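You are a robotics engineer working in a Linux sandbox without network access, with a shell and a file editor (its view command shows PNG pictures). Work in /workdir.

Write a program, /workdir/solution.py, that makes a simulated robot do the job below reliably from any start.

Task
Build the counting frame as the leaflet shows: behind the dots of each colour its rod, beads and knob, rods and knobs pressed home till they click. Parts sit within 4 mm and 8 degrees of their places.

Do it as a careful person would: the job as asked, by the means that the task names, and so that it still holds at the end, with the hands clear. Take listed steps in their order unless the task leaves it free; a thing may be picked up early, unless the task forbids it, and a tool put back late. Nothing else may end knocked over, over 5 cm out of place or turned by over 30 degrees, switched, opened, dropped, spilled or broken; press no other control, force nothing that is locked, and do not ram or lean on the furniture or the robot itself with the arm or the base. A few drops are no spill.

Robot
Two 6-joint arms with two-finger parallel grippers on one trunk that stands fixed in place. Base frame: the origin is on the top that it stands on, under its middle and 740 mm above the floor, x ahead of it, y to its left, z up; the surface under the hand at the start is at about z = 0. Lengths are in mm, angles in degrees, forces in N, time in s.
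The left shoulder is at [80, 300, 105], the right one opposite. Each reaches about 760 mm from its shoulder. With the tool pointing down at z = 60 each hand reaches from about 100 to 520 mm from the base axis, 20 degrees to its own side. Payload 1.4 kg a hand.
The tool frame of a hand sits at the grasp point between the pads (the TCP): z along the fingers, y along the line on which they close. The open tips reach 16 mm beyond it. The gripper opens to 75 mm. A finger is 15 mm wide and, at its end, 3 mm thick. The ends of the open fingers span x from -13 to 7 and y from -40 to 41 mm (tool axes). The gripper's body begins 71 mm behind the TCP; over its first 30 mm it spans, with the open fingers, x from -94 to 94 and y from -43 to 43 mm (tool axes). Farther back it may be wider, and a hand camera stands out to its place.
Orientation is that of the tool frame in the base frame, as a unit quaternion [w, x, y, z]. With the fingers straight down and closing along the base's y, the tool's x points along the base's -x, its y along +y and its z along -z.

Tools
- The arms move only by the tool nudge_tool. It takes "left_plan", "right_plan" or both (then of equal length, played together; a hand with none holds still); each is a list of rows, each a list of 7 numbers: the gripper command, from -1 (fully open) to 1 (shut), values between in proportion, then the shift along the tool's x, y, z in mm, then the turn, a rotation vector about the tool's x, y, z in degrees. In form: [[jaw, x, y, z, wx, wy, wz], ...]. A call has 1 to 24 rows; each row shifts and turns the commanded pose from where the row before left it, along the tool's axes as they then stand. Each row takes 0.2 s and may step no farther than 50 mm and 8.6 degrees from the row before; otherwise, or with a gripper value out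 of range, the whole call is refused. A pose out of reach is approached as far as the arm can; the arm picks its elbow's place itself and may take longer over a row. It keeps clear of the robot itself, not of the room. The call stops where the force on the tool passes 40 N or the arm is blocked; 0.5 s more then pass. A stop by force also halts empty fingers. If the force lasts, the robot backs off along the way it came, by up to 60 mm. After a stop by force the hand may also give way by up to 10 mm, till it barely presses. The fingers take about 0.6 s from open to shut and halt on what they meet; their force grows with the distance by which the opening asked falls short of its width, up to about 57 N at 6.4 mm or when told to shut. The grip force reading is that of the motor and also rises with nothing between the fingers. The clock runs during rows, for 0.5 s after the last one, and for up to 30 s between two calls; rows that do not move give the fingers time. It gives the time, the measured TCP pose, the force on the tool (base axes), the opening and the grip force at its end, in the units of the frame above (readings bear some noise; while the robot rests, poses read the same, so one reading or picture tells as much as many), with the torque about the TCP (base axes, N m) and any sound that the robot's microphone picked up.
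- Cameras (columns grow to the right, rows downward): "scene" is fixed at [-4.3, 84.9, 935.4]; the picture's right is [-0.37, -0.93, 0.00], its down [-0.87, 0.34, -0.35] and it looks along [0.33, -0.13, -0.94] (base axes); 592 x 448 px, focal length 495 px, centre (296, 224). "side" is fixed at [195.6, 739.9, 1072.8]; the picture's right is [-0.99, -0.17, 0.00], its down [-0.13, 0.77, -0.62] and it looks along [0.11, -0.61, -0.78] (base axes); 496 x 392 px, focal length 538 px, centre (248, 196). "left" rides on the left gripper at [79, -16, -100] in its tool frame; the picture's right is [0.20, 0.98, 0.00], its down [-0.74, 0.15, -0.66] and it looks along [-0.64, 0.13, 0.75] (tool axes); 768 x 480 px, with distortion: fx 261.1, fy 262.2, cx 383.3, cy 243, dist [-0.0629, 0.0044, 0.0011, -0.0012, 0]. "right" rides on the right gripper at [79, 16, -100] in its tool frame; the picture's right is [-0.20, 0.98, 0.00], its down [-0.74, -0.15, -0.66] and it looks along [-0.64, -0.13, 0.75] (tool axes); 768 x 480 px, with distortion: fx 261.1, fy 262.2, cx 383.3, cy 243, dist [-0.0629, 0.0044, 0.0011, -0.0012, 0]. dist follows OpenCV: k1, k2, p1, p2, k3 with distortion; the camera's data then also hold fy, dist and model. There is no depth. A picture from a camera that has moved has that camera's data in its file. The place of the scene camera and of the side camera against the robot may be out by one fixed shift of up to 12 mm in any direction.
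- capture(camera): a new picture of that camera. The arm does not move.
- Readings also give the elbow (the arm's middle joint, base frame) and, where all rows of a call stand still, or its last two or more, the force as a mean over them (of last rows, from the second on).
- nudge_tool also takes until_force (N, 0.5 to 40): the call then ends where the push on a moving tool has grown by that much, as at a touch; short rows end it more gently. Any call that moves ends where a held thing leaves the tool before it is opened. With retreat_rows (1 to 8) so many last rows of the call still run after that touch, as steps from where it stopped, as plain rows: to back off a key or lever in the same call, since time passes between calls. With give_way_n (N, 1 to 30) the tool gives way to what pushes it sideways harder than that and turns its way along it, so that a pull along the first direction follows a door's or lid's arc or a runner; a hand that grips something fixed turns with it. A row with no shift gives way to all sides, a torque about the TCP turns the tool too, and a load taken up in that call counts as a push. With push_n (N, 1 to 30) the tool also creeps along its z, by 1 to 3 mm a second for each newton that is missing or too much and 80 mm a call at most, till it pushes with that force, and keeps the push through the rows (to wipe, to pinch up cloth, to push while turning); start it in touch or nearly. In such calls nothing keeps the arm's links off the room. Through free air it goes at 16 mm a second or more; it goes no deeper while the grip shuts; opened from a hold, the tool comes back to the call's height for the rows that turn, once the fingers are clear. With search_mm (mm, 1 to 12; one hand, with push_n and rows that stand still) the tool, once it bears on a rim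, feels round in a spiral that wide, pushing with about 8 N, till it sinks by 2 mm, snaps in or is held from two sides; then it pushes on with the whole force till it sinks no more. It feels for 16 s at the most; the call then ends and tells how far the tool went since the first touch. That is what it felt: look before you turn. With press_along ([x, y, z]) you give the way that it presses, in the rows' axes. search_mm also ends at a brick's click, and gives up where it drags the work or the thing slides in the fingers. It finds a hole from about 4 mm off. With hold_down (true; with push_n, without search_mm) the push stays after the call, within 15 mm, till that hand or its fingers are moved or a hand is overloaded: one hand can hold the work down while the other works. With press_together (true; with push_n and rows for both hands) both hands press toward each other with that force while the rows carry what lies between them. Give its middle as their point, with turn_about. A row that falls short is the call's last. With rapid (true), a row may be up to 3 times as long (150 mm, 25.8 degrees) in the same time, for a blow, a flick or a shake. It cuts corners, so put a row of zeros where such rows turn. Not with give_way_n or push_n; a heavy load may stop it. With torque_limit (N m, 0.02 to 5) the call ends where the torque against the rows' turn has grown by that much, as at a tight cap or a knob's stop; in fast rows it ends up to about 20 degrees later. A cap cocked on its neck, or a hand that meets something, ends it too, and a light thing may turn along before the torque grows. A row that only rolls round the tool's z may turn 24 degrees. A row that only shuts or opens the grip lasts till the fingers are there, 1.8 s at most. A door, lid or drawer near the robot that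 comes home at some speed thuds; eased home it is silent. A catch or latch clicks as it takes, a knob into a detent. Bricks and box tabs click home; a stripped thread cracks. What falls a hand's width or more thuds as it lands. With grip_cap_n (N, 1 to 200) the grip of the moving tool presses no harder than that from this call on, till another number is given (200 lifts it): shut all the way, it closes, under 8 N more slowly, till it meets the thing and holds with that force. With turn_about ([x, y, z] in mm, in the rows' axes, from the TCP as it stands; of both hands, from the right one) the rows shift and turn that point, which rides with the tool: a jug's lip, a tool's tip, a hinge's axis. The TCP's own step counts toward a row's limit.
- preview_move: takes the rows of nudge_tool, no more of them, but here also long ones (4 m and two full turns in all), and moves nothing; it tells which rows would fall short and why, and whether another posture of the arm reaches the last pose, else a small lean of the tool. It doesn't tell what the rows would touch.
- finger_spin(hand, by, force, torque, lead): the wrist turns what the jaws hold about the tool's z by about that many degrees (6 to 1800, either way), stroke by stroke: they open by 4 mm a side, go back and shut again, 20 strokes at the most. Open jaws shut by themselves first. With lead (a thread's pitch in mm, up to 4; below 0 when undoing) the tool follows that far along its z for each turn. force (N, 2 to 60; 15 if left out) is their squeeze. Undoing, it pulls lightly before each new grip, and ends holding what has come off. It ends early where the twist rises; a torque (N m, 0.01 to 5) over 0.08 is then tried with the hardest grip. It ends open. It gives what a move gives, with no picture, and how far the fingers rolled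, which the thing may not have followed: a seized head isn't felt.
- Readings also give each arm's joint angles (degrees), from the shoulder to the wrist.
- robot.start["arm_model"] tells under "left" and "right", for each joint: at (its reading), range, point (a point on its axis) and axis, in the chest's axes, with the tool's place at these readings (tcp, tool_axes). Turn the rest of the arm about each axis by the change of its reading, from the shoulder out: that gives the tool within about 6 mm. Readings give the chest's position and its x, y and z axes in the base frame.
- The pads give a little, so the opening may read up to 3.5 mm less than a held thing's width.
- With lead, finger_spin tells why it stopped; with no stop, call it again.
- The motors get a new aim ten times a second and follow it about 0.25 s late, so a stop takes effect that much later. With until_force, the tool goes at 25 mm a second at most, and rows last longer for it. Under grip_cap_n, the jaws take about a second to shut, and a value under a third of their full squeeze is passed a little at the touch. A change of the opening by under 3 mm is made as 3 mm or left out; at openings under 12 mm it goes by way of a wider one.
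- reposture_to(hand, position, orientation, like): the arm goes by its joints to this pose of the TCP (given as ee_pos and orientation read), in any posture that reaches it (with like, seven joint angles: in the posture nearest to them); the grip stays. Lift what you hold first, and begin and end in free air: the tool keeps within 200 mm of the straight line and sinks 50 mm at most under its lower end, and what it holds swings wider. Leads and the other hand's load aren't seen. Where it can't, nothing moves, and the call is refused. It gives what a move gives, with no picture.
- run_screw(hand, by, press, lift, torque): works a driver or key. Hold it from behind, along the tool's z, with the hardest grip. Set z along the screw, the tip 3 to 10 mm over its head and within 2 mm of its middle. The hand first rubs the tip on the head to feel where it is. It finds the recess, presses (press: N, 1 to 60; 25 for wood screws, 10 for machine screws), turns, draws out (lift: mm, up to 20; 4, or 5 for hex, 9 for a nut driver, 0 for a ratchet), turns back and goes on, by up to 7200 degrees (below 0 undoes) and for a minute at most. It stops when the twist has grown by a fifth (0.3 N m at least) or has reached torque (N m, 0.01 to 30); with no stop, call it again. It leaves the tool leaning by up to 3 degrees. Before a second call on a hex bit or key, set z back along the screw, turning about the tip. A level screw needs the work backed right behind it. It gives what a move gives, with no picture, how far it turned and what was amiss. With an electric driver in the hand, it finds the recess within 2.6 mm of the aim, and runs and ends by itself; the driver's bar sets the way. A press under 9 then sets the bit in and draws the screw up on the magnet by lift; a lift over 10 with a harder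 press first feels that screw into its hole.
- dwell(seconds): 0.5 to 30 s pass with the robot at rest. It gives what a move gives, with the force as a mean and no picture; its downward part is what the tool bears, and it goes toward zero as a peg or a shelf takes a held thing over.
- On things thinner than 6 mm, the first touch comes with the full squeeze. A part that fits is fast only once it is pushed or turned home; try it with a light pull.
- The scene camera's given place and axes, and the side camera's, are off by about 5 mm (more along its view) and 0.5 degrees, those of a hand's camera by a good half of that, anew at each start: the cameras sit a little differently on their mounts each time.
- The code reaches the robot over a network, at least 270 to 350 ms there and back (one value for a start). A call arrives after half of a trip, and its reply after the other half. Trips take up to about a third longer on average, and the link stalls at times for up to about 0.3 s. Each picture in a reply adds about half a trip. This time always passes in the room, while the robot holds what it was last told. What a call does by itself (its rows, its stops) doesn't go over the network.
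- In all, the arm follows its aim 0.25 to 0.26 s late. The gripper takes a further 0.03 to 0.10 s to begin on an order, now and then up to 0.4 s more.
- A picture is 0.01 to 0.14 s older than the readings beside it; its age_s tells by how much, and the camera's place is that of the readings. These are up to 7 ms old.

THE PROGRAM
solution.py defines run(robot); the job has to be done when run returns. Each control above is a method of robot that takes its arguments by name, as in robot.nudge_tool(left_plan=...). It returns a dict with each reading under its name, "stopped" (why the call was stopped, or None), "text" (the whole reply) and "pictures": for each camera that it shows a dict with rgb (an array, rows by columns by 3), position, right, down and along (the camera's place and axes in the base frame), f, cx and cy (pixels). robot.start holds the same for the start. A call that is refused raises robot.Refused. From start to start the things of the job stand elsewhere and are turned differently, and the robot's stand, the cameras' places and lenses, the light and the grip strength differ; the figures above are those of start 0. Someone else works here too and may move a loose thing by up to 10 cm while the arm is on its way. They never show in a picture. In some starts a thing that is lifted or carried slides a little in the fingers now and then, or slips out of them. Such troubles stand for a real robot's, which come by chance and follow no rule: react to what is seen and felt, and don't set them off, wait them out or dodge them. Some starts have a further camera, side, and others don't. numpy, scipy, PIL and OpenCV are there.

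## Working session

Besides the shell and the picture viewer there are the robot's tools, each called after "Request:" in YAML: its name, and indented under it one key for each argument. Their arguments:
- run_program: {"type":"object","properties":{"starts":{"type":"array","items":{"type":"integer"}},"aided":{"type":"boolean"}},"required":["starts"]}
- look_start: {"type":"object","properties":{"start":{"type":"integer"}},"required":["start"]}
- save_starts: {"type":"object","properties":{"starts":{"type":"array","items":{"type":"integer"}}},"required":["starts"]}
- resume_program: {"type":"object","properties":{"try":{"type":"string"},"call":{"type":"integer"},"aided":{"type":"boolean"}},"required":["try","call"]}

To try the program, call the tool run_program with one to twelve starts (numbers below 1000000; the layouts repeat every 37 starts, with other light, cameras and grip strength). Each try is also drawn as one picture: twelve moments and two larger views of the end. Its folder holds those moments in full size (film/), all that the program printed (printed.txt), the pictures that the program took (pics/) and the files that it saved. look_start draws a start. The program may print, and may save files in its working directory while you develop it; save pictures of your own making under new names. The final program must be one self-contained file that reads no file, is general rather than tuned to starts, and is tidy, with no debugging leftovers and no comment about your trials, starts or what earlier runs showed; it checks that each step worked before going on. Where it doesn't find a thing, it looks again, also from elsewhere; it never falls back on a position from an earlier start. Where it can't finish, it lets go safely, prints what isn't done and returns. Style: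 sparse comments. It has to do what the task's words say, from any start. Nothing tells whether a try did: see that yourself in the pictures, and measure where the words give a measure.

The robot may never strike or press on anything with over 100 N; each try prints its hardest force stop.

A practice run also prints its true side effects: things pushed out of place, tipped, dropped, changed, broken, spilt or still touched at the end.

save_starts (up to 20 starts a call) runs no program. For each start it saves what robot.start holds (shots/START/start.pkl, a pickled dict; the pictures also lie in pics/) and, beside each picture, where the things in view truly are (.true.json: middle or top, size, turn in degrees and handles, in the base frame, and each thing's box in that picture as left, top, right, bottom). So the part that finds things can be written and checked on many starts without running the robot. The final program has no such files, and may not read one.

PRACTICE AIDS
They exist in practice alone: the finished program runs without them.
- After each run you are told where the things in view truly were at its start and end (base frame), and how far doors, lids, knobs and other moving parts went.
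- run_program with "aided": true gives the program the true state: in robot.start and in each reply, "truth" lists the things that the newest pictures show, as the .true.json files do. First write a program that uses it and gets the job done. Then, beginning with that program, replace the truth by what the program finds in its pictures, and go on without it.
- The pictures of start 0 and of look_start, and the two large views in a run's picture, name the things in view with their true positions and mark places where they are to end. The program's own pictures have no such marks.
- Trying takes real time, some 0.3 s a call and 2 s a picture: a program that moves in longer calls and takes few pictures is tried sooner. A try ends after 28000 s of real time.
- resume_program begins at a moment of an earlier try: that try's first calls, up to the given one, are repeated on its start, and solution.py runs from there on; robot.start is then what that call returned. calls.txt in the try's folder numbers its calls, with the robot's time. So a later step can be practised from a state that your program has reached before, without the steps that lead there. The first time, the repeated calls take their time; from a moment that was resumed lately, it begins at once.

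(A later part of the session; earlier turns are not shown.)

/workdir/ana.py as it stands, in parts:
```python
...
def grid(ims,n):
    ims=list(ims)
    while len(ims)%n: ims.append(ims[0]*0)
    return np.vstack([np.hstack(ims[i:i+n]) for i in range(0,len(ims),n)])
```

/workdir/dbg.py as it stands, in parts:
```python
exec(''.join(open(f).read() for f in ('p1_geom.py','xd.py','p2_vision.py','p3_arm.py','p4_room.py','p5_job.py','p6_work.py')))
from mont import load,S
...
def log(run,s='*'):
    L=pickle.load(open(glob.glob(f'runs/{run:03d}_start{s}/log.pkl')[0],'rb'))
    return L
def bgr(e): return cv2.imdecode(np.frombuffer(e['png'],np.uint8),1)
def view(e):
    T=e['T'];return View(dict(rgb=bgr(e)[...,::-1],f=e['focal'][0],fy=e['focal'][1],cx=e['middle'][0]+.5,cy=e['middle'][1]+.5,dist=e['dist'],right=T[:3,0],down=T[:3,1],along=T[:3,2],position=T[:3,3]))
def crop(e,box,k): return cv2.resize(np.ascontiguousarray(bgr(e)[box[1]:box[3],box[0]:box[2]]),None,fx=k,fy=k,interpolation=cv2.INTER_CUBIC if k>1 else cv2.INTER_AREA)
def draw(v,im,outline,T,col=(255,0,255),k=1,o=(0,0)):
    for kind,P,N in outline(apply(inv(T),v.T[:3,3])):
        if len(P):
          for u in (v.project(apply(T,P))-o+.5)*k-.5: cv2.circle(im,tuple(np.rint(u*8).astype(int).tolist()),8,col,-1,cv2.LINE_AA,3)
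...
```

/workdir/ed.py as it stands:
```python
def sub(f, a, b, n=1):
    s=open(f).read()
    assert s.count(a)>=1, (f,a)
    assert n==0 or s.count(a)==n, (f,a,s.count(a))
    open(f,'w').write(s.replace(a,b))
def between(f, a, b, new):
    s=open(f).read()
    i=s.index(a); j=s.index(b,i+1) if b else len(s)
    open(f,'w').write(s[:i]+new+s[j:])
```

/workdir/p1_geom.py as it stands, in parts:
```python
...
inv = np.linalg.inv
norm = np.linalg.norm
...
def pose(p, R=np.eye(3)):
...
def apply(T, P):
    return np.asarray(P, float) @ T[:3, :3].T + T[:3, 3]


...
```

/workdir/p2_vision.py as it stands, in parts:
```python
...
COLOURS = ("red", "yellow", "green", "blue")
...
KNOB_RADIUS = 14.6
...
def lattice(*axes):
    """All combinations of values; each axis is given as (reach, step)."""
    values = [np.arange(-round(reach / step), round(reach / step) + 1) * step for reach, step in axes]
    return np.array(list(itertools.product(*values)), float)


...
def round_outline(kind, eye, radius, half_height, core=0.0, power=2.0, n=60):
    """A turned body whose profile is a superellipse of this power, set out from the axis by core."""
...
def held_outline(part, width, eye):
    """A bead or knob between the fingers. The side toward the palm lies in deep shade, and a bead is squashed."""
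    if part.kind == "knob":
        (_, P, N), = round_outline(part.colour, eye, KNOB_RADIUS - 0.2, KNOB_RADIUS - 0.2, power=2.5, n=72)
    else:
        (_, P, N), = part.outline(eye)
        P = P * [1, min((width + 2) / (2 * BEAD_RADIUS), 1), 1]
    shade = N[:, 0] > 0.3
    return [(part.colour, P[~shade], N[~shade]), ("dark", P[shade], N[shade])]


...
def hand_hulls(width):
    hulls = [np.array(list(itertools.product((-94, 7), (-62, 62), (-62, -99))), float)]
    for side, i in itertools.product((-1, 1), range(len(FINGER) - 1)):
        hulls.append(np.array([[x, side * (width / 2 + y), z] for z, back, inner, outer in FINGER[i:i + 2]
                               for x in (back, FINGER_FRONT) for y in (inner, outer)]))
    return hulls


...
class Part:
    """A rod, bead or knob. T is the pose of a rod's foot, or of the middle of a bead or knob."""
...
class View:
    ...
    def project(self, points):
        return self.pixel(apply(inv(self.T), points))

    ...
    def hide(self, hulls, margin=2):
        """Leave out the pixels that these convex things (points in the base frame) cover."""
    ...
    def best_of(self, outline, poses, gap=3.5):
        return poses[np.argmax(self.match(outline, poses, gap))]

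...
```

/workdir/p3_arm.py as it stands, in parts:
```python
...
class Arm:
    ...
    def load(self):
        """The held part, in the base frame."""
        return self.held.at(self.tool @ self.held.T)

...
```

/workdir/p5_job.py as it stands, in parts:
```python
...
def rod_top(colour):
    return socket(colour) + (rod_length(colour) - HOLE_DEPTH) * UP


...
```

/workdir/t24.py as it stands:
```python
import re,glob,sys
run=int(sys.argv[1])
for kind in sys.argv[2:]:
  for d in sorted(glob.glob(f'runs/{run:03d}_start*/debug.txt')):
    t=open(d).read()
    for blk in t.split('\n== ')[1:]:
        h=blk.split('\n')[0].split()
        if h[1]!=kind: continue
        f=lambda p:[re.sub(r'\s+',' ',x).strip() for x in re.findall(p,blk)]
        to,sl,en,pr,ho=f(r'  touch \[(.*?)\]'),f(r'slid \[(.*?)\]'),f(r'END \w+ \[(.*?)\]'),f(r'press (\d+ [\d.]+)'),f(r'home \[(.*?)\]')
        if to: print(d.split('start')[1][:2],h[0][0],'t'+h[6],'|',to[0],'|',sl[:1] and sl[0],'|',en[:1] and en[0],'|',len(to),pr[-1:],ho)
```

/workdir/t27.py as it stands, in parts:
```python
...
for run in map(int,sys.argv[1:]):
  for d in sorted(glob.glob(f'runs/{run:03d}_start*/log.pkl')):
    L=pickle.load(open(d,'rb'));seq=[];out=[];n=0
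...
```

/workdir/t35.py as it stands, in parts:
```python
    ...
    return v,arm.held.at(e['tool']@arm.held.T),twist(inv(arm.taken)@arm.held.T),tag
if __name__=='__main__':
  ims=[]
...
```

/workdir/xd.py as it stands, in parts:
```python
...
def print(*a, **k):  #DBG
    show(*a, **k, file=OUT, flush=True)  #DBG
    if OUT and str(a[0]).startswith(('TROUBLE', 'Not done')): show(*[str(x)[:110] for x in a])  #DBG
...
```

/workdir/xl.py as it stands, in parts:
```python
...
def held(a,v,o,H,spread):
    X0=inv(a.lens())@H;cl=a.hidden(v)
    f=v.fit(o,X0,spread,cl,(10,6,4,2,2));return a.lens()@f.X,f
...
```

```bash
cd /workdir; cat > t29.py <<'E'
import pickle,sys,glob,numpy as np
for run in map(int,sys.argv[1:]):
  for d in sorted(glob.glob(f'runs/{run:03d}_start*/calls.pkl')):
    C=pickle.load(open(d,'rb'));cur={'left':[],'right':[]};print(d[5:16])
    for c in C:
        k=cur[c[1]]
        if c[2]==0: k.append(c)
        elif k:
            if k[0][3]>33 :
                s=[];last=None
                for x in k:
                    if last is None or abs(x[3]-last[3])>0.35 or abs(x[4]-last[4])>0.9 or x[7]: s.append('%.1f/%.1f%s'%(x[3],x[4],'*' if any('left the' in t for t in x[7]) else ''));last=x
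                print('  ',k[0][0],k[0][1][0],*s,'end %.1f/%.1f'%(k[-1][3],k[-1][4]),len(k))
            k.clear()
E
python3 t29.py 30 31; sed -n 128,150p bak/b31/p6_work.py; sed -n 60,70p bak/b31/p3_arm.py; sed -n 195,203p bak/b31/p3_arm.py
```

```text
030_start10
   764.5 r 41.3/2.0 41.3/0.8 41.3/1.8 end 41.3/1.1 10
   835.0 r 36.8/4.5 end 36.8/3.7 9
   900.9 r 36.5/4.2 end 36.5/4.4 9
   972.2 r 39.4/2.5 end 39.4/2.6 9
   1141.7 r 40.6/1.5 36.8/5.6 36.8/4.5 36.8/5.9 36.8/4.9 end 37.1/4.8 10
   1210.1 l 40.3/2.1 35.8/5.2 35.8/5.1 36.2/5.7 end 36.2/5.7 15
   1372.8 l 40.3/1.6 36.5/5.2 36.5/4.3 36.5/5.3 end 36.5/5.1 16
030_start11
   632.3 r 40.3/2.2 40.3/3.1 40.3/2.5 40.3/2.2 40.3/2.9 40.3/3.0 40.3/2.6 40.3/2.1 end 40.3/2.1 8
   695.4 r 41.8/1.7 38.4/4.6 38.4/4.0 38.4/4.6 38.4/5.5 38.4/4.8 38.4/4.8 38.4/5.1 38.4/4.8 38.4/4.3 end 38.4/4.3 10
   757.7 r 41.8/1.1 38.4/4.4 38.4/4.3 38.4/4.4 38.4/4.3 38.4/4.5 38.4/4.1 38.4/4.2 38.4/4.2 end 38.4/4.2 9
   832.5 r 42.0/1.5 37.9/5.2 37.9/4.7 37.9/4.9 37.9/5.2 37.9/4.8 37.9/5.1 37.9/5.2 37.9/4.1 37.9/4.4 end 37.9/4.4 10
   894.0 r 39.8/3.3 39.8/3.0 39.8/3.1 39.8/2.7 39.8/2.5 39.8/2.9 39.8/3.0 39.8/2.8 end 39.8/2.8 8
   949.5 r 41.0/1.3 37.2/4.3 37.2/4.3 37.2/5.2 37.2/4.8 37.2/4.8 37.2/5.0 37.2/5.4 37.2/4.7 end 37.2/4.7 9
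   1006.5 r 40.8/2.3 40.8/2.1 40.8/2.0 40.8/2.4 40.8/2.3 40.8/2.9 40.8/2.5 40.8/1.7 40.8/1.6 end 40.8/1.6 9
   1063.5 r 41.3/1.5 37.0/6.1 37.0/5.4 37.0/5.5 37.0/5.9 37.0/5.8 37.0/5.7 37.0/5.6 37.0/4.9 37.0/5.6 37.0/5.3 37.0/5.4 37.0/6.1 end 37.0/6.1 13
   1205.3 r 37.2/5.0 37.2/5.3 37.2/4.9 37.0/4.9 37.2/4.8 37.2/4.9 37.2/5.1 37.0/5.2 37.2/4.4 37.2/4.2 end 37.2/4.2 10
   1263.5 r 37.2/5.0 37.2/4.8 37.2/5.0 37.2/4.6 37.2/4.4 37.2/4.8 37.2/4.7 37.2/4.8 37.2/5.4 37.2/5.1 37.2/4.8 37.2/5.0 end 37.2/5.0 12
   1432.8 r 37.0/5.0 37.0/5.3 37.0/5.3 37.0/4.9 36.7/4.4 37.0/5.1 36.7/5.4 37.0/4.9 37.7/3.7 37.7/4.0 end 37.7/4.0 10
   1501.7 r 40.3/2.9 40.3/2.7 40.3/2.0 40.3/2.8 40.3/2.1 40.3/2.0 40.3/1.8 40.3/2.0 40.3/2.0 40.3/2.3 40.3/2.5 end 40.3/2.5 11
030_start12
   658.5 r 36.3/4.6 37.0/3.1 end 37.0/3.1 8
   716.8 r 40.6/1.9 end 40.6/1.5 10
   845.7 r 36.6/4.9 36.6/4.0 37.3/3.6 end 37.3/3.4 9
   904.1 r 40.6/1.8 end 40.6/1.4 9
   972.1 l 37.0/2.7 37.0/3.7 end 37.0/3.2 10
   1048.0 r 36.3/4.8 37.0/3.0 end 37.0/3.7 9
   1108.3 r 38.0/3.1 37.6/2.5 end 37.6/2.8 10
   1173.7 r 38.9/2.8* end 38.9/2.3 2
   1283.8 r 39.6/1.8 end 39.6/2.3 9
   1539.8 r 37.6/3.5 37.6/2.5 37.6/3.8 end 37.6/3.1 9
030_start14
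   701.1 l 37.8/3.6 end 37.8/3.7 9
   770.8 r 41.3/2.0 41.3/3.3 37.4/2.5 end 37.4/2.4 9
   846.7 l 37.4/3.0 end 37.4/2.5 9
   904.0 l 38.2/3.1 end 38.2/3.0 9
   964.9 l 38.2/3.0 37.1/4.8 36.7/3.5 end 36.7/3.5 9
   1038.5 r 37.4/3.3 end 37.4/3.2 10
   1111.8 l 44.1/1.3 38.6/2.9 end 38.6/2.8 10
   1179.2 l 39.0/1.6 35.5/5.4 37.1/3.5 end 37.1/2.8 10
   1248.2 l 40.6/1.8 38.6/2.9 end 38.6/2.4 9
   1310.2 l 36.7/3.7 36.3/3.8 end 36.3/4.0 9
030_start15
   672.9 l 40.3/2.2 end 40.3/2.3 9
   739.0 r 40.0/1.9 end 40.0/2.3 9
   808.5 l 37.6/3.7 end 37.6/3.2 9
   879.1 r 41.4/1.9 41.6/3.1 41.4/2.0 end 41.2/1.7 10
   948.2 l 40.1/2.1 end 40.1/2.6 9
   1013.9 l 36.5/5.5 36.5/4.5 end 36.7/4.0 10
   1075.5 l 36.5/4.7 37.1/4.5 end 37.1/3.8 10
   1143.6 l 41.4/2.5 41.4/1.5 end 41.4/1.3 10
   1209.3 l 41.8/1.1 35.8/6.0 36.9/3.5 end 36.9/3.2 11
   1276.4 l 40.3/1.4 40.3/2.6 40.3/1.6 40.3/2.7 40.3/1.5 38.0/4.5 end 38.0/3.8 10
030_start16
   730.9 l 40.6/2.2 end 40.6/1.8 9
   803.0 l 37.1/5.4 38.2/5.7 37.8/4.9 end 37.8/4.9 11
   885.3 r 44.1/1.5 39.4/3.1 39.4/2.0 end 39.4/2.4 10
   960.4 l 40.6/2.1 end 40.6/2.3 9
   1016.0 l 38.6/4.3 38.6/3.0 38.6/4.0 end 38.6/3.8 10
   1088.2 r 37.4/5.1 37.1/3.7 end 37.1/3.7 9
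   1361.5 l 40.2/1.8 end 40.2/1.3 11
   1430.6 l 37.8/3.3 end 37.8/3.2 11
   1497.4 l 37.1/4.0 end 37.1/3.7 10
   1562.1 l 34.7/4.3 35.1/6.1 35.1/4.7 35.5/5.2 end 35.5/5.4 14
   1717.3 l 37.8/2.6 end 37.8/2.4 9
030_start19
   700.9 l 40.1/1.8 end 40.1/1.2 9
   765.1 r 39.8/1.8 end 39.8/1.6 11
   845.8 l 38.2/3.7 end 38.2/3.3 10
   916.5 r 37.4/2.4 37.4/3.4 37.4/2.2 end 37.4/3.1 12
   1001.7 l 40.1/1.8 end 40.1/1.6 10
   1066.9 l 37.9/2.6 37.9/3.6 37.9/2.6 end 37.9/3.1 11
   1145.3 r 35.8/4.5 37.4/2.3 end 37.4/2.2 9
   1207.0 r 40.8/1.7 36.5/4.3 37.7/2.9 end 37.7/3.4 10
   1279.2 l 40.3/1.9 end 40.3/1.5 5
   1330.5 r 40.1/1.9 end 40.1/2.2 9
   1414.1 l 38.4/3.1 end 38.2/2.6 6
   1464.1 r 40.3/1.4 36.2/5.3 37.2/2.9 end 37.2/3.0 10
030_start9/
031_start10
   788.0 r 39.4/1.9 end 39.4/1.6 11
   854.2 r 41.6/1.1 24.3/0.0* 0.0/41.1 end 0.0/41.1 3
   955.4 r 41.3/0.8 41.3/1.8 20.5/0.1* 0.0/0.1 end 0.0/0.0 11
   1223.0 r 41.3/2.4 41.3/1.3 41.3/2.9 41.3/1.9 41.6/3.8 end 41.6/3.4 10
031_start12
   654.2 r 39.6/2.0 39.9/3.9 end 39.9/3.9 9
   715.0 r 40.6/1.3 end 40.3/2.1 9
   773.9 r 41.9/1.0 37.3/5.9 end 37.3/5.9 8
   828.5 r 37.0/3.5 36.6/4.4 36.6/3.4 37.0/3.6 36.6/4.0 end 36.6/3.8 9
   886.8 r 43.9/1.2 25.4/0.0* 6.3/46.6 6.6/47.9 6.3/46.7 0.0/0.1* end 0.0/0.0 14
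031_start14
   672.0 l 40.6/1.8 end 40.6/1.8 9
   734.8 r 36.7/3.4 end 36.7/3.6 9
   895.2 l 41.7/1.9 41.7/0.8 37.1/3.2 end 37.1/3.3 11
   956.8 l 44.5/1.1 26.9/0.0* 6.6/46.9 0.0/0.1* end 0.0/0.0 12
   1229.7 r 41.7/2.2 27.3/0.0* 6.6/39.5 6.6/38.2 0.0/0.1* end 0.0/0.1 17
031_start16
   731.5 l 40.2/1.8 40.2/2.9 end 40.2/2.9 10
   798.0 l 44.5/1.1 end 44.5/1.3 12
031_start19
   744.2 l 39.8/2.1 end 39.8/1.6 11
   812.6 r 40.3/2.2 40.3/1.2 36.0/3.5 end 36.0/3.7 11
   890.8 l 41.3/1.1 41.3/2.4 end 41.3/2.4 10
   959.1 r 36.5/3.5 end 36.5/3.4 12
   1039.0 l 41.5/1.4 37.2/2.6 end 37.2/2.3 11
   1108.0 l 40.3/1.3 end 40.3/2.0 11
   1183.4 r 40.8/0.7 36.5/3.6 37.2/3.3 end 37.2/2.9 9
   1248.1 r 40.8/1.7 end 40.6/1.5 9
   1317.1 l 44.4/1.0 38.9/2.2 end 38.9/2.4 5
   1361.9 r 36.5/3.4 37.0/3.0 end 37.0/3.1 9
   1440.6 l 40.6/1.5 end 40.3/1.3 6
   1488.0 r 44.2/1.3 21.4/0.1* 0.0/1.9 end 0.0/1.9 10
031_start20
   650.7 l 39.8/1.7 end 39.5/1.8 15
   803.4 l 40.0/2.6 40.0/1.7 end 40.0/1.7 9
   868.0 r 41.0/2.4 41.2/3.8 41.0/1.7 end 41.0/1.7 7
   982.9 r 41.2/1.7 41.5/2.9 41.5/4.2 41.2/2.1 end 41.2/2.1 7
   1102.1 r 39.0/1.8 end 39.0/1.9 7
   1225.0 r 40.2/1.9 end 40.2/2.1 9
   1288.5 l 44.2/1.1 39.0/3.3 end 39.0/3.3 10
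   1355.7 l 37.5/4.1 end 37.5/3.5 9
   1415.0 l 43.8/0.9 38.5/3.7 38.2/2.5 end 38.0/2.2 10
   1487.6 r 41.5/1.2 42.0/3.0 42.0/4.0 41.8/2.9 41.5/1.1 end 41.5/0.7 13
   1620.6 r 39.8/1.9 end 39.8/2.4 10
   1688.9 l 40.5/1.6 end 40.5/1.7 9
   1744.7 l 37.0/3.0 36.5/3.7 end 36.5/4.1 9
   1802.0 l 41.0/2.5 41.0/3.5 41.0/1.0 40.8/2.4 end 40.8/1.7 10
   1860.8 l 39.8/2.3 end 39.8/2.0 9
031_start21
   799.0 r 40.0/2.1 end 40.0/2.9 10
   859.6 r 41.2/1.3 25.2/0.1* 6.4/51.9 9.0/5.5 0.0/27.6* end 0.0/27.4 18
031_start9/
            arm.inch(np.zeros(3), [goal()[:3, 3]], True)

    def pick(self, grasp):
        arm, part = grasp.arm, grasp.part
        self.use(arm)
        self.failed.append(grasp)
        self.reach_for(grasp)
        before = inv(arm.tool) @ part.T
        arm.grip(0, 8, grip_cap_n=SQUEEZE[part.kind])
        say(arm, 'shut %s' % before[:3, 3])  #DBG
        if not arm.gripping or arm.width > 2 * part.radius + 4:
            arm.grip(OPENING[part.kind])
            raise Trouble("the fingers missed the %s" % part.name)
        axis = unit(before[:3, 2] * [1, 0, 1])
        origin = apply(before, grip_height(part) * UP) * [1, 0, 1] - grip_height(part) * axis
        arm.held = part.at(pose(origin, np.c_[np.cross([0, 1, 0], axis), [0, 1, 0], axis]))
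        arm.taken = arm.held.T
        self.room.loose.remove(part)
        arm.glide(shifted(arm.tool, 32 * part.T[:3, 2]), 5)
        self.sight_held(arm, arm.look())
        self.failed.pop()
        print('  held', arm.held.place - origin, angle(axis, arm.held.T[:3, 2]))  #DBG

    def load(self):
        """The held part, in the base frame."""
        return self.held.at(self.tool @ self.held.T)

    @property
    def gripping(self):
        return self.opening == 0 and self.width > 5

    def carrying(self, T):
        """The tool pose that puts the held part's lower end at this pose."""
        return T @ pose(self.held.below * UP) @ inv(self.held.T)
        """Millimetres by which the aim must sink for each newton of downward push."""
        return self.lead_for(self.joints, UP, np.zeros(3)) @ self.kin.jacobian(self.joints, np.zeros(3))[:, 2]

    def grip(self, opening, rows=5, **options):
        self.opening = opening
        with contextlib.suppress(Trouble):
            return self.send(np.tile(self.aim, (rows, 1)), **options)
        self.send(np.tile(self.aim, (rows, 1)), **options)
```

```bash
cd /workdir; ls runs/030_start16 runs/032_start21; grep -il "broken" runs/03*/*.txt runs/03*/*.json 2>/dev/null; head -c 1500 runs/030_start16/printed.txt; head -5 runs/030_start16/calls.txt
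```

```text
runs/030_start16:
calls.pkl
calls.txt
debug.txt
film
film.png
log.pkl
pics
printed.txt
solution.py

runs/032_start21:
calls.pkl
calls.txt
debug.txt
film
film.png
log.pkl
pics
printed.txt
solution.py
TROUBLE something keeps the fingers from the blue bead 1154.7 123
TROUBLE something keeps the fingers from the blue bead 1264.5 138
TROUBLE the blue bead does not go on its rod 1594.1 187
1 4.5 s nudge_tool
2 8.9 s nudge_tool
3 10.5 s nudge_tool
4 14.9 s nudge_tool
5 19.3 s nudge_tool
```

```bash
cd /workdir; python3 t17.py 32; python3 t24.py 32 knob
```

```text
held rod 58 mean [-0.5  0.2  0.6 -0.5  0.2  0.6 18.6  8.1 18.6] sd [ 2.5  0.8  2.2  2.5  0.8  2.2 13.7  2.   4.2] max [5.6 1.8 7.1]
touch rod 75 mean [-0.6  0.1  0.6 -0.6  0.1  0.6 18.3  7.7 18.2] sd [ 2.7  0.8  2.3  2.7  0.8  2.3 13.9  4.3  4.5] max [6.1 2.5 6.2]
part bead 243 mean [-0.6  4.8  0.7 36.5] sd [ 8.9  5.6  2.8 28.4] max [24.8 18.7  7. ]
held bead 109 mean [-1.  -0.   0.8 -1.   0.1  0.8 18.6  1.6 17.6] sd [0.8 0.5 0.5 0.9 0.7 0.5 5.  1.3 5. ] max [2.9 1.3 1.8]
part knob 41 mean [10.1  2.7  0.3 35.3] sd [ 6.9  4.3  1.3 28.5] max [25.9 11.3  3.6]
held knob 48 mean [-4.7  0.2  1.8 -4.9  0.2  1.8 26.3  8.4 18. ] sd [1.1 0.5 0.7 1.3 0.8 0.7 5.5 1.1 4.2] max [6.1 1.3 3.6]
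touch knob 61 mean [-4.5  0.5  2.1 -4.4  0.5  2.1 21.8  5.  17.8] sd [1.3 0.6 0.8 1.3 0.7 0.7 6.9 2.9 4.5] max [7.  1.7 4.1]
14 r t10 | -2.9 -0.1 -0.5 | -2.2 0.3 -4.9 | -2.2 0.4 -8.1 | 1 ['14 0.0'] ['-0.6 0.1 1.8']
14 y t10 | 2.5 -0.1 0. | 2.9 -0.4 0.1 | 0.7 0.4 2.2 | 2 ['14 0.0'] ['-0.6 -0.7 0.9']
14 g t10 | 2.3 -0.1 0. | 2.5 -0.2 -0. | -0.3 0.3 2.1 | 2 ['8 0.0'] ['-0.4 0. 0.5']
14 b t15 | 2. -1.8 0. | 2.2 -1.5 0.1 | -2.2 -0.6 3.4 | 2 ['14 0.0'] ['-0.8 0.5 -0.1']
19 r t20 | 4.7 -1.1 0. | 0.5 -1. -6.6 | -4.7 0.6 -6.9 | 6 [] []
19 r t20 | 4.8 -0.6 0. | 1.2 0.5 -9.9 | -3.9 1.5 -7.8 | 2 ['8 0.0'] ['-0.8 -0.2 -0.4']
19 y t15 | -0. 0.5 0. | 0.4 0.5 -0.1 | -2.1 0.8 2. | 2 ['8 0.0'] ['-0.5 0.5 1.3']
19 g t15 | -2.9 0.6 -0.3 | -2. -0.4 -4.3 | -2.1 -0.1 -7.8 | 1 ['14 0.0'] ['-1. -0.1 2.5']
19 b t20 | -2.6 0.9 -2.1 | -1.6 -0.3 -7. | -1.7 -0.2 -6.9 | 1 ['8 0.0'] ['-0.8 0.3 2.9']
21 r t25 | 0.4 1.3 0. | 0.3 1.2 0.1 | -1.7 2.4 2. | 4 ['20 0.0'] ['-0.4 0. 0.4']
21 y t10 | -4.1 0.3 -1.4 | -2.8 0.5 -1.8 | -3.7 0.4 -6.8 | 1 ['8 0.0'] ['-0.2 -0. 2.8']
21 g t20 | 2.4 -0.6 0. | 2.9 -0.6 -0.5 | -1.2 -0. 2.3 | 2 ['20 0.0'] ['-1. -0.7 0.1']
21 b t25 | 1.6 -0.3 0. | 2. -0.3 -0.2 | -2.6 0.4 2.2 | 8 [] []
24 r t10 | -1.8 -0.3 -0.6 | -1. 0.3 -0.9 | -1.3 0.9 -9.2 | 1 ['20 0.0'] ['0. 0.9 0.5']
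24 y t10 | -2.1 0.2 0. | -2.4 0.5 -3.8 | -2.7 0.7 -8.3 | 1 ['14 0.0'] ['-0.5 0.5 1.4']
24 g t15 | -0.2 -0.6 0. | 0. 0.1 0.1 | -1.6 0.4 1.9 | 2 ['20 0.0'] ['-0.4 0.6 0.2']
24 b t20 | -3.3 0.6 -0.6 | -3.6 0.6 -0.4 | -4.9 0.9 -7.4 | 8 [] []
24 b t20 | -3.5 0.5 0. | -4.9 1. -4.3 | -4.4 0.9 -7.6 | 3 ['8 0.0'] ['-0.4 -0.2 -0.2']
9/ r t20 | -0.8 -0.1 0. | -0.2 0.1 -0.4 | -1.6 0.8 -0. | 2 ['8 0.0'] ['-0.4 -0.6 2.1']
9/ y t5 | -2. 1.5 -0.4 | -1.3 0.5 -3.8 | -2.3 0.7 -7.3 | 1 ['20 0.0'] ['-0.6 -0. 2.']
9/ g t10 | -3.2 1.2 -1.6 | -2.8 0.8 -4.6 | -3. 1. -7.2 | 1 ['14 0.0'] ['-0.6 0.1 2.5']
9/ b t20 | 2.9 0.1 0. | 2.8 0.1 0.1 | -1.7 0.6 2. | 2 ['14 0.0'] ['-0. -0.4 -0.3']
```

```bash
cd /workdir; cat > t38.py <<'E'
from dbg import *
import sys
np.set_printoptions(precision=1,suppress=True,linewidth=200)
def samples(run,kind):
  out=[]
  for d in sorted(glob.glob(f'runs/{run:03d}_start*/log.pkl')):
    s=int(d.split('start')[1].split('/')[0]);L=pickle.load(open(d,'rb'))
    for i,e in enumerate(L):
        tr=e['truth'];m=e['more']
        if not tr or 'top' not in m or not e['tag'].startswith('held') or e['tag'].split()[2]!=kind: continue
        if isinstance(tr,dict): tr=tr['things']
        def find(n,near):
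            c=[t for t in tr if t['name'].replace('dough ','')==n]
            return min(c,key=lambda t:norm(np.array(t['centre'])-near)) if c else None
        colour=e['tag'].split()[1];held=Part(kind,colour,e['tool']@e['held'])
        t=find(held.name,held.place);r=find(colour+' rod',held.place)
        if not t or not r: continue
        rel=np.array(t['centre'])-[*r['centre'][:2],rod_top(colour)[2]]
        if norm(rel[:2])<25 and rel[2]-held.below<16: out.append((s,i,e,colour,m['top'][:3,3]+rel,t))
  return out
if __name__=='__main__':
    S_=samples(32,'knob');pickle.dump(S_,open('v/knobs.pkl','wb'));print(len(S_),S_[0][5])
    ims=[]
    for s,i,e,c,P,t in S_[::4][:12]:
        v=view(e);u=v.project(P[None])[0].astype(int);box=(u[0]-55,u[1]-50,u[0]+55,u[1]+55);k=3.5
        im=crop(e,box,k);p=Part('knob',c,e['tool']@e['held'])
        draw(v,im,functools.partial(held_outline,p,e['width']),p.T,k=k,o=box[:2])
        draw(v,im,functools.partial(held_outline,p,e['width']),pose(P,p.T[:3,:3]),(0,255,255),k=k,o=box[:2])
        cv2.putText(im,'%d %d w%.1f'%(s,i,e['width']),(4,16),0,.5,(255,0,255),2);ims.append(im)
        print(s,i,'in hand est',e['held'][:3,3],'true',apply(inv(e['tool']),P),'taken',e['more']['taken'][:3,3])
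    cv2.imwrite('v/a.png',grid(ims,4))
E
python3 t38.py
```

```text
48 {'name': 'red knob', 'centre': [375.0, -1.0, 110.0], 'size': [29.0, 29.0, 29.0], 'yaw': -50.0, 'tilt': 8, 'foot_top_z': [93.0, 126.0]}
14 198 in hand est [-0.1  0.5  4.1] true [-3.4  0.3  6.4] taken [-2.3 -0.   8. ]
14 213 in hand est [-1.2  0.4  4.2] true [-5.8  0.   9.6] taken [-1.9  0.   6.7]
19 210 in hand est [-1.6  1.   4.3] true [-5.   1.   8.6] taken [-1.3 -0.   6.6]
19 217 in hand est [-1.4  0.9  4. ] true [-5.4  0.4  8.3] taken [-1.3 -0.   6.6]
19 225 in hand est [-0.9  0.8  3.6] true [-5.   0.2  7.7] taken [-1.3 -0.   6.6]
19 247 in hand est [-0.4  0.9  4. ] true [-3.8  0.9  8.3] taken [-0.4  0.   7.6]
19 260 in hand est [-1.6  0.8  7. ] true [-4.5  0.8 11.8] taken [-1.1 -0.   7.7]
21 160 in hand est [0.7 0.6 2.7] true [-2.6  0.4  7.2] taken [-1.6  0.   7.6]
21 170 in hand est [0.6 0.6 2.7] true [-3.4  0.5  6.7] taken [-1.6  0.   7.6]
21 185 in hand est [-0.3  0.7  3.4] true [-3.6  0.1  6.3] taken [-1.4 -0.   5.4]
24 181 in hand est [-2.   0.5  7.6] true [-4.1  0.3  9.3] taken [-0.8  0.   8.2]
9 206 in hand est [1.  0.5 1.5] true [-2.5 -0.2  4.5] taken [-1.3 -0.   6.3]
```

View /workdir/v/a.png

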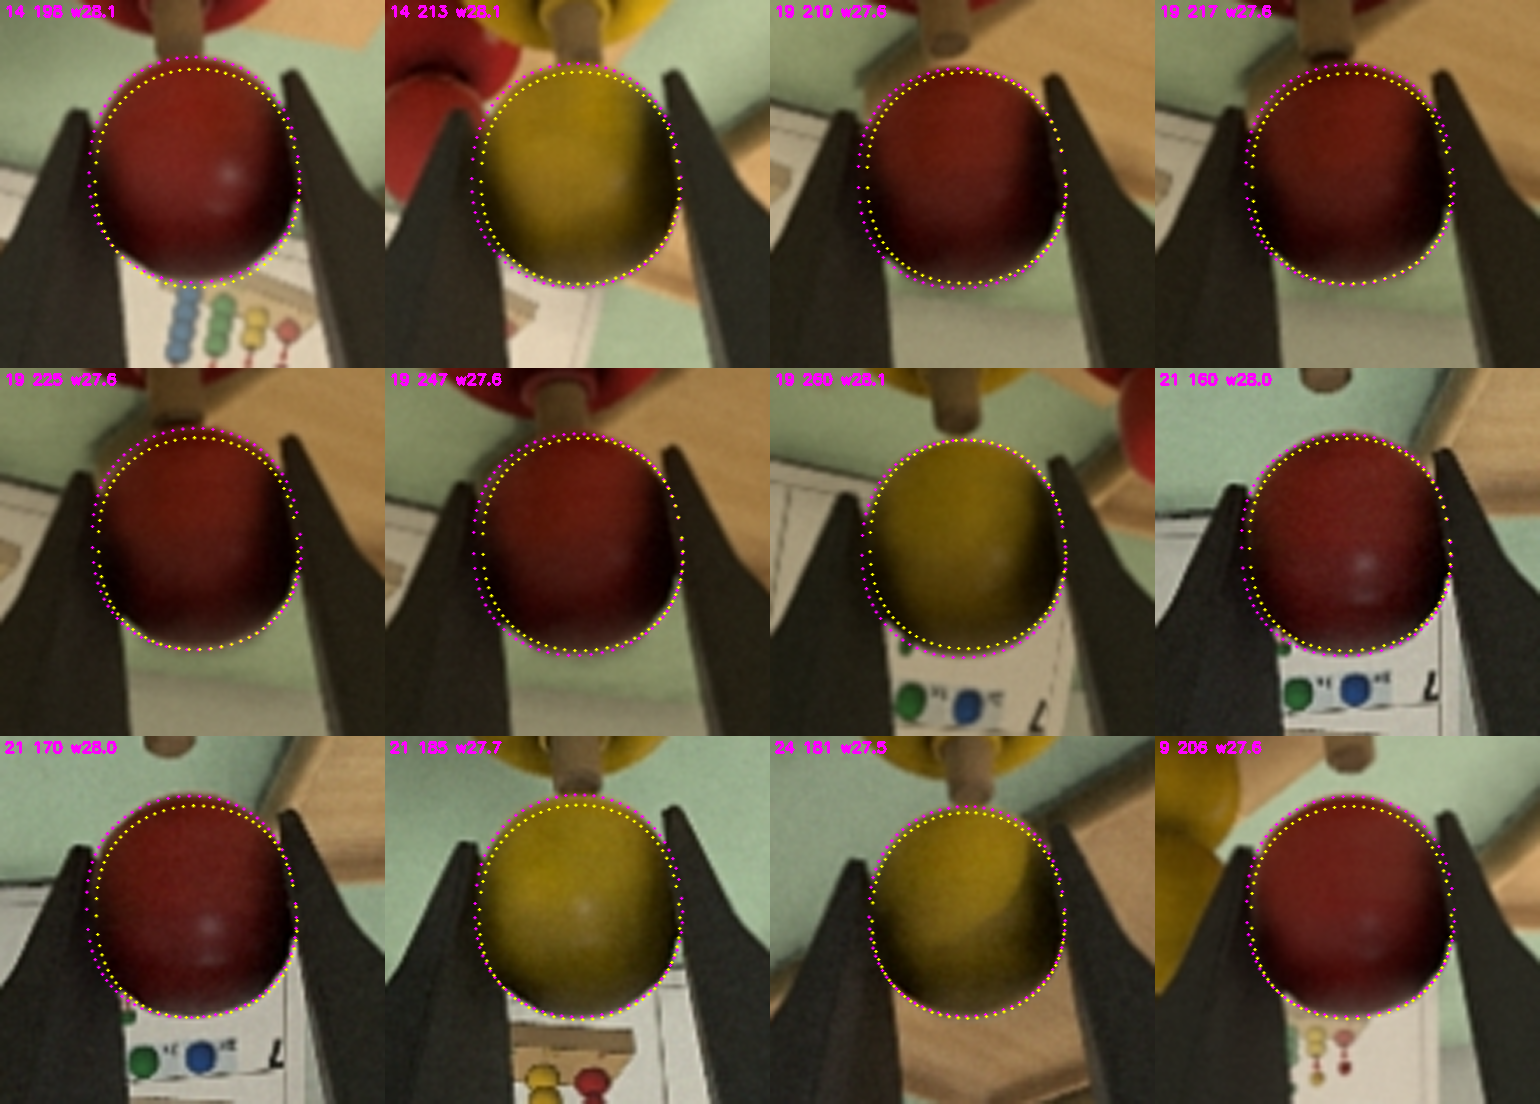

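```bash
cd /workdir; cat > t39.py <<'E'
from dbg import *
np.set_printoptions(precision=1,suppress=True,linewidth=200)
S_=pickle.load(open('v/knobs.pkl','rb'))
V=[view(e).hide([apply(e['tool'],P) for P in hand_hulls(e['width'])],3) for s,i,e,*_ in S_]
def run(r,h,pw,swell=.15,spread=[3,.7,3,.01,.01,.01],show=False):
    R=[]
    for v,(s,i,e,c,P,t) in zip(V,S_):
        def outline(eye):
            (_, P, N), = round_outline(c, eye, r, h, power=pw, n=72)
            shade = N[:, 0] > 0.3
            return [(c, P[~shade], N[~shade]), ("dark", P[shade], N[shade])]
        start = v.best_of(outline, e['tool'] @ e['held'] @ pose(lattice((8, 1), (0, 1), (8, 1))))
        fit = v.fit(outline, e['tool']@e['more']['taken'], spread, start, (4, 3, 2), swell)
        R.append(np.r_[(fit.T[:3,3]-P)@e['more']['E'][:3,:3],fit.share*10,v.swell[1]*10,COLOURS.index(c),s])
    R=np.array(R)
    print(r,h,pw,swell,'mean',R[:,:5].mean(0),'sd',R[:,:3].std(0),'by colour',[round(R[R[:,5]==k,0].mean(),1) for k in range(4)],'by start',[round(R[R[:,6]==k,0].mean(),1) for k in np.unique(R[:,6])])
for a in [(14.4,14.4,2.5),(14.9,14.9,2.5),(15.1,15.1,2.5),(14.6,14.6,2.8),(14.6,14.6,3),(14.6,15.2,2.5),(14.6,15.6,2.5),(15.3,15.3,2.3)]: run(*a)
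run(15,15,2.5,.4);run(15,15,2.5,.8)
E
python3 t39.py
```

```text
14.4 14.4 2.5 0.15 mean [-4.7  0.2  1.8  9.5  3.2] sd [1.1 0.5 0.7] by colour [np.float64(-4.9), np.float64(-4.2), np.float64(nan), np.float64(nan)] by start [np.float64(-3.5), np.float64(-4.9), np.float64(-5.2), np.float64(-5.2), np.float64(-2.6)]
14.9 14.9 2.5 0.15 mean [-1.6 -0.2  0.2  9.3  2.9] sd [1.1 0.5 0.7] by colour [np.float64(-1.8), np.float64(-1.1), np.float64(nan), np.float64(nan)] by start [np.float64(-0.3), np.float64(-1.8), np.float64(-2.0), np.float64(-2.0), np.float64(0.4)]
15.1 15.1 2.5 0.15 mean [-0.3 -0.3 -0.4  9.3  2.9] sd [1.1 0.5 0.8] by colour [np.float64(-0.5), np.float64(0.2), np.float64(nan), np.float64(nan)] by start [np.float64(1.0), np.float64(-0.6), np.float64(-0.8), np.float64(-0.7), np.float64(1.7)]
14.6 14.6 2.8 0.15 mean [-0.8 -0.3 -0.2  9.4  3. ] sd [1.1 0.5 0.7] by colour [np.float64(-1.0), np.float64(-0.3), np.float64(nan), np.float64(nan)] by start [np.float64(0.4), np.float64(-1.0), np.float64(-1.1), np.float64(-1.3), np.float64(1.2)]
14.6 14.6 3 0.15 mean [ 0.7 -0.5 -0.9  9.4  3.1] sd [1.  0.5 0.8] by colour [np.float64(0.5), np.float64(1.2), np.float64(nan), np.float64(nan)] by start [np.float64(1.8), np.float64(0.4), np.float64(0.4), np.float64(0.2), np.float64(2.8)]
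14.6 15.2 2.5 0.15 mean [-1.3 -0.1  0.   9.5  2.7] sd [0.9 0.5 0.7] by colour [np.float64(-1.3), np.float64(-1.2), np.float64(nan), np.float64(nan)] by start [np.float64(-0.3), np.float64(-1.9), np.float64(-1.5), np.float64(-1.8), np.float64(0.3)]
14.6 15.6 2.5 0.15 mean [ 0.2 -0.3 -0.7  9.5  2.6] sd [0.8 0.5 0.7] by colour [np.float64(0.2), np.float64(-0.0), np.float64(nan), np.float64(nan)] by start [np.float64(1.0), np.float64(-0.8), np.float64(0.1), np.float64(-0.2), np.float64(1.5)]
15.3 15.3 2.3 0.15 mean [-1.2 -0.2  0.   9.3  2.9] sd [1.1 0.5 0.7] by colour [np.float64(-1.4), np.float64(-0.7), np.float64(nan), np.float64(nan)] by start [np.float64(0.1), np.float64(-1.5), np.float64(-1.6), np.float64(-1.7), np.float64(0.6)]
15 15 2.5 0.4 mean [-1.1 -0.2  0.   9.3  2.9] sd [1.  0.5 0.7] by colour [np.float64(-1.2), np.float64(-0.9), np.float64(nan), np.float64(nan)] by start [np.float64(0.2), np.float64(-1.5), np.float64(-1.6), np.float64(-1.2), np.float64(0.3)]
15 15 2.5 0.8 mean [-1.4 -0.2  0.2  9.3  2.9] sd [1.  0.5 0.8] by colour [np.float64(-1.3), np.float64(-1.6), np.float64(nan), np.float64(nan)] by start [np.float64(0.1), np.float64(-1.9), np.float64(-2.0), np.float64(-0.9), np.float64(-0.7)]/workdir/t39.py:16: RuntimeWarning: Mean of empty slice.
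  print(r,h,pw,swell,'mean',R[:,:5].mean(0),'sd',R[:,:3].std(0),'by colour',[round(R[R[:,5]==k,0].mean(),1) for k in range(4)],'by start',[round(R[R[:,6]==k,0].mean(),1) for k in np.unique(R[:,6])])
numpy/_core/_methods.py:144: RuntimeWarning: invalid value encountered in scalar divide
  ret = ret.dtype.type(ret / rcount)
```

```bash
cd /workdir; python3 - <<'E'
from ed import *
sub('p2_vision.py',"KNOB_RADIUS - 0.2, KNOB_RADIUS - 0.2, power=2.5, n=72)","KNOB_RADIUS, KNOB_RADIUS + 0.8, power=2.5, n=72)")
E
awk '/== blue knob/{p=1} p' runs/032_start21/debug.txt | grep -v "^  peg" | cut -c1-170 | head -90
```

```text
== blue knob right burden 11 tilt 25  1627.3 [ 303.8 -611.7   19.6]
  seen [8.8 6.5 2.2] 1.0 1.0 
  seen [-0.2  2.4  1.7] 1.0 1.0 
  seen [-0.2  2.1  0.6] 0.92 1.0 
  miss [ 2.2  0.4 -0.8]
  seen [ 0.  -0.4  0.2] 0.92 1.0 
  miss [0.2 0.9 1. ]
shut [-1.3  0.9  8. ] p [ 309.9 -597.1   31.1] F [0.8, -1.2, 0.0] w 27.7 g 57.1
  held [-1.8  0.3  2.4] 6.059270435406611e-06
  board lost 14.0 14.0
  fit burden 7 yaw -30 [-21.1 -41.2 108.   79.4  -5.1  -7.3]
  board lost 14.0 15.0
  hover [ 0.9 -0.4  1.3]
  board lost 16.0 16.0
  hover [-0.3  0.2  0.9]
  high 2.175258413893033 2.5755847337200692
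  board lost 18.0 18.0
  touch [ 1.6 -0.3  0. ] level 2.072568519037816 F [-3.0, 1.1, 8.2]
  board lost 22.0 22.0
  slid [ 2.  -0.3 -0.2] F [-3.8, 2.2, 1.6]
  END knob [-2.6  0.4  2.2] F [-3.2, 2.1, 5.4] --
  board lost 18.0 18.0
  hover [ 0.5  0.8 -0.7]
  board lost 18.0 18.0
  hover [-0.3  0.8  0.9]
  high 0.9999202644312675 2.5755847337200692
  board lost 25.0 25.0
  touch [-1.5  0.  -4.2] level 2.2050443330009557 F [0.7, 0.2, 2.4]
  slid [-1.2  0.7 -9. ] F [-2.6, 2.1, -2.7]
  END knob [-4.9  0.7 -7.5] F [-1.9, 3.3, 7.5] --
  board lost 17.0 17.0
  hover [-1.3  0.9 -1.5]
  board lost 15.0 15.0
  hover [ 1.1 -1.5  0.6]
  board lost 14.0 14.0
  touch [8.5 0.  0. ] level 0.6244743379798763 F [-1.0, -1.0, 4.2]
  board lost 18.0 18.0
  hover [-1.9  1.3  2.1]
  board lost 19.0 19.0
  hover [ 0.6 -1.4  0.8]
  board lost 25.0 25.0
  touch [-2.1  0.9 -2.3] level 0.6244743379798763 F [-0.8, 0.7, 1.9]
  slid [-4.3  1.7 -7.5] F [-2.9, 2.2, -0.8]
  END knob [-4.8  1.7 -7.4] F [-3.5, 3.1, 7.5] --
  board lost 15.0 15.0
  hover [ 0.6 -1.3 -1.4]
  board lost 16.0 16.0
  hover [ 0.8 -1.5  0.5]
  high 3.0151255084767286 2.5755847337200692
  board lost 13.0 13.0
  touch [10.5 -2.9  0. ] level 2.9248410466002497 F [-2.4, -0.1, 11.3]
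  board lost 18.0 18.0
  hover [-0.1  2.2 -0.5]
  board lost 18.0 18.0
  hover [ 0.1 -0.8  0.5]
  high 0.8542358734007394 2.5755847337200692
  board lost 24.0 24.0
  touch [-1.2  0.9 -3.6] level 2.4203449094840743 F [0.0, -0.4, 2.0]
  slid [-0.1  1.6 -7.2] F [-2.2, 0.7, -2.6]
  END knob [-5.   1.7 -7.3] F [-2.1, 3.6, 5.0] --
  board lost 16.0 16.0
  hover [-2.4  0.4 -1.5]
  board lost 15.0 15.0
  hover [ 0.6 -0.1  0.4]
  board lost 16.0 16.0
  touch [ 2.8 -0.8  0. ] level -2.0541622823173498 F [-0.7, -0.8, 1.8]
  board lost 17.0 17.0
  slid [10.  -1.1 -3.4] F [-1.0, 0.6, -3.9]
  board lost 25.0 25.0
  END knob [ 15.6  -3.4 -11.5] F [0.0, 0.9, -2.9] --
  board lost 16.0 16.0
  hover [-0.4 -0.5 -0.4]
  board lost 18.0 18.0
  hover [ 0.2 -1.2  1. ]
  high 2.9352137384208277 2.5755847337200692
  board lost 17.0 17.0
  touch [ 8.3 -2.1  0. ] level 2.7118945098724794 F [-3.8, 2.4, 9.7]
TROUBLE the blue knob does not find its way in 1800.6 245
Trying again: the blue knob does not find its way in
TROUBLE the board is not to be seen 1850.2 251
Trying again: the board is not to be seen
TROUBLE the board is not to be seen 1882.7 257
Trying again: the board is not to be seen
TROUBLE the board is not to be seen 1915.4 263
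Trying again: the board is not to be seen
TROUBLE the board is not to be seen 1948.5 269
Giving up: the board is not to be seen
Not done: blue knob
```

```bash
cd /workdir; python3 - <<'E'
from dbg import *
L=log(32,21)
print([(i,e['tag']) for i,e in enumerate(L) if i>=244 and i<252])
ims=[cv2.resize(bgr(e),(592,448)) for e in L[245:251]]
cv2.imwrite('v/a.png',grid(ims,3))
E
```

```text
[(244, 'touch blue knob'), (245, 'scene'), (246, 'side'), (247, 'scene'), (248, 'side'), (249, 'scene'), (250, 'side'), (251, 'scene')]
```

View /workdir/v/a.png

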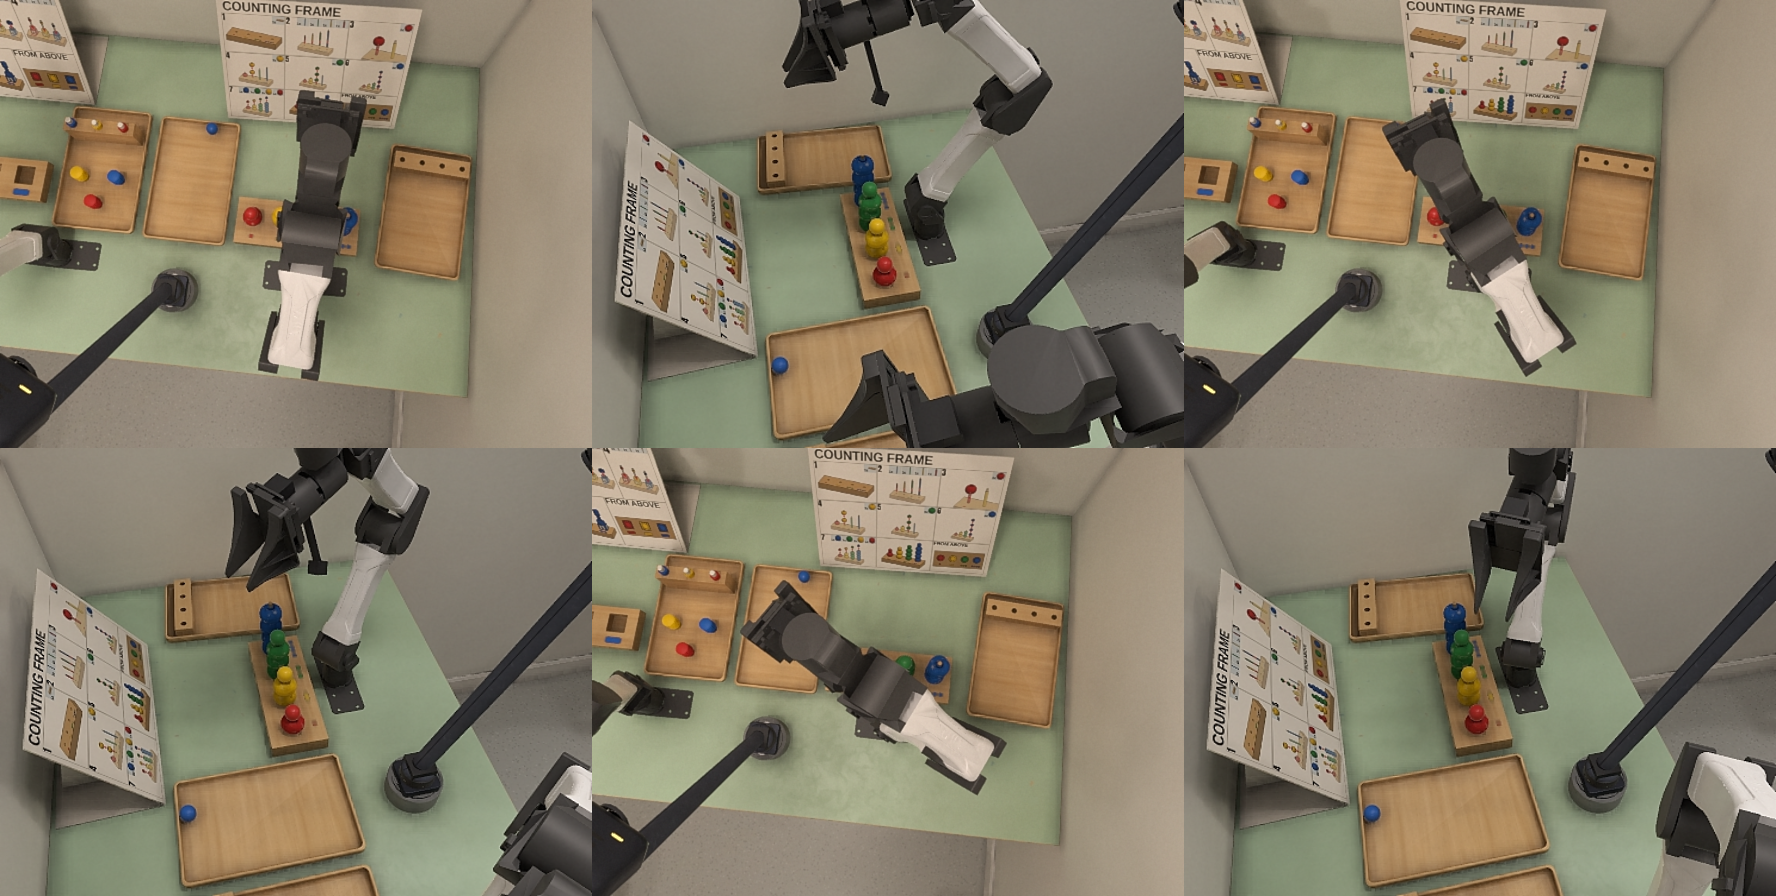

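```bash
cd /workdir; grep -n "^==\|TROUBLE\|stock\|!!\|Giving" runs/032_start16/debug.txt | cut -c1-190 | tail -50
```

```text
3:stock 18 [('red rod', 0.6)] rest [('blue knob', 1.4), ('green knob', 1.1), ('yellow knob', 1.3), ('blue knob', 0.6), ('blue knob', 1.0), ('green knob', 0.5), ('red knob', 0.5), ('blue knob
6:== blue rod right burden 0 tilt 20  374.3 [ 385.3 -296.     9. ]
21:   !! 450.3 ['heard: snap']
24:== green rod right burden 12 tilt 45  454.7 [ 390.  -392.5    9. ]
40:   !! 532.6 ['heard: snap']
43:== yellow rod right burden 1 tilt 10  537.4 [ 381.4 -248.7    9. ]
58:   !! 615.8 ['heard: snap']
61:== red rod right burden 0 tilt 20  621.1 [ 387.4 -344.     9. ]
74:   !! 694.4 ['heard: snap']
77:== red bead left burden 5 tilt 20  698.8 [347.4 274.   22. ]
82:   !! 733.6 ['stopped in row 2 (left hand): the held thing left the tool; the commanded pose is now the measured one']
95:== yellow bead left burden 25 tilt 15  774.5 [203.3 297.2  22. ]
100:   !! 807.3 ['stopped in row 2 (left hand): the held thing left the tool; the commanded pose is now the measured one']
101:   !! 808.0 ['stopped in row 1 (left hand): the held thing left the tool; the commanded pose is now the measured one']
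102:TROUBLE the left arm was stopped: stopped in row 1 (left hand): the held thing left the tool; the commanded pose is now the measured one 808.0 61
110:stock 12 [] rest [('blue knob', 0.8), ('blue knob', 0.7), ('green knob', 0.7), ('green knob', 0.7), ('blue knob', 0.6), ('blue knob', 0.5), ('green knob', 0.5), ('blue knob', 0.5), ('gre
111:stock 12 [] rest [('blue knob', 1.5), ('green knob', 3.0), ('blue knob', 0.7), ('red knob', 1.5), ('blue knob', 1.1), ('blue knob', 1.5), ('green knob', 1.1), ('blue knob', 1.1), ('green
112:stock 12 [] rest [('blue knob', 2.3), ('green knob', 2.9), ('blue knob', 0.7), ('red knob', 1.3), ('blue knob', 1.7), ('blue knob', 2.1), ('green knob', 1.6), ('blue knob', 1.6), ('green
113:TROUBLE no yellow bead is within reach 1040.3 90
121:stock 12 [] rest [('green knob', 2.0), ('blue knob', 1.8), ('yellow knob', 0.8), ('red knob', 0.8), ('blue knob', 0.8), ('blue knob', 0.6), ('blue knob', 1.0), ('green knob', 0.5), ('blu
122:stock 13 [('yellow bead', 0.5)] rest [('green knob', 2.4), ('blue knob', 2.3), ('yellow knob', 0.8), ('red knob', 0.8), ('blue knob', 0.8), ('blue knob', 1.1), ('blue knob', 2.0), ('gree
123:== yellow bead left burden 38 tilt 35  1215.8 [ 178.1 -266.    22. ]
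124:   !! 1238.3 ['heard: thud']
126:   !! 1246.0 ['left hand out of reach, approached as far as the arm can: row 10 (row 10: the arm would meet the other arm; short by 5.0 mm and 0.0 degrees)']
127:TROUBLE the left arm fell short 1247.0 112
135:stock 13 [] rest [('blue knob', 1.3), ('blue knob', 0.6), ('green knob', 0.6), ('blue knob', 1.0), ('blue knob', 0.5), ('green knob', 0.5), ('red knob', 0.5), ('yellow knob', 0.5), ('blu
136:== yellow bead left burden 15 tilt 10  1362.5 [382.  242.4  22. ]
141:   !! 1395.0 ['stopped in row 2 (left hand): the held thing left the tool; the commanded pose is now the measured one']
143:TROUBLE the yellow bead has left the hand 1400.0 128
151:stock 13 [] rest [('blue knob', 1.2), ('green knob', 1.1), ('blue knob', 0.6), ('green knob', 0.6), ('blue knob', 0.9), ('blue knob', 0.5), ('green knob', 0.5), ('yellow knob', 0.6), ('y
152:== yellow bead left burden 9 tilt 10  1499.2 [378.9 269.7  22. ]
157:   !! 1527.2 ['stopped in row 2 (left hand): the held thing left the tool; the commanded pose is now the measured one']
159:TROUBLE the fingers missed the yellow bead 1531.0 144
160:Giving up: the fingers missed the yellow bead
```

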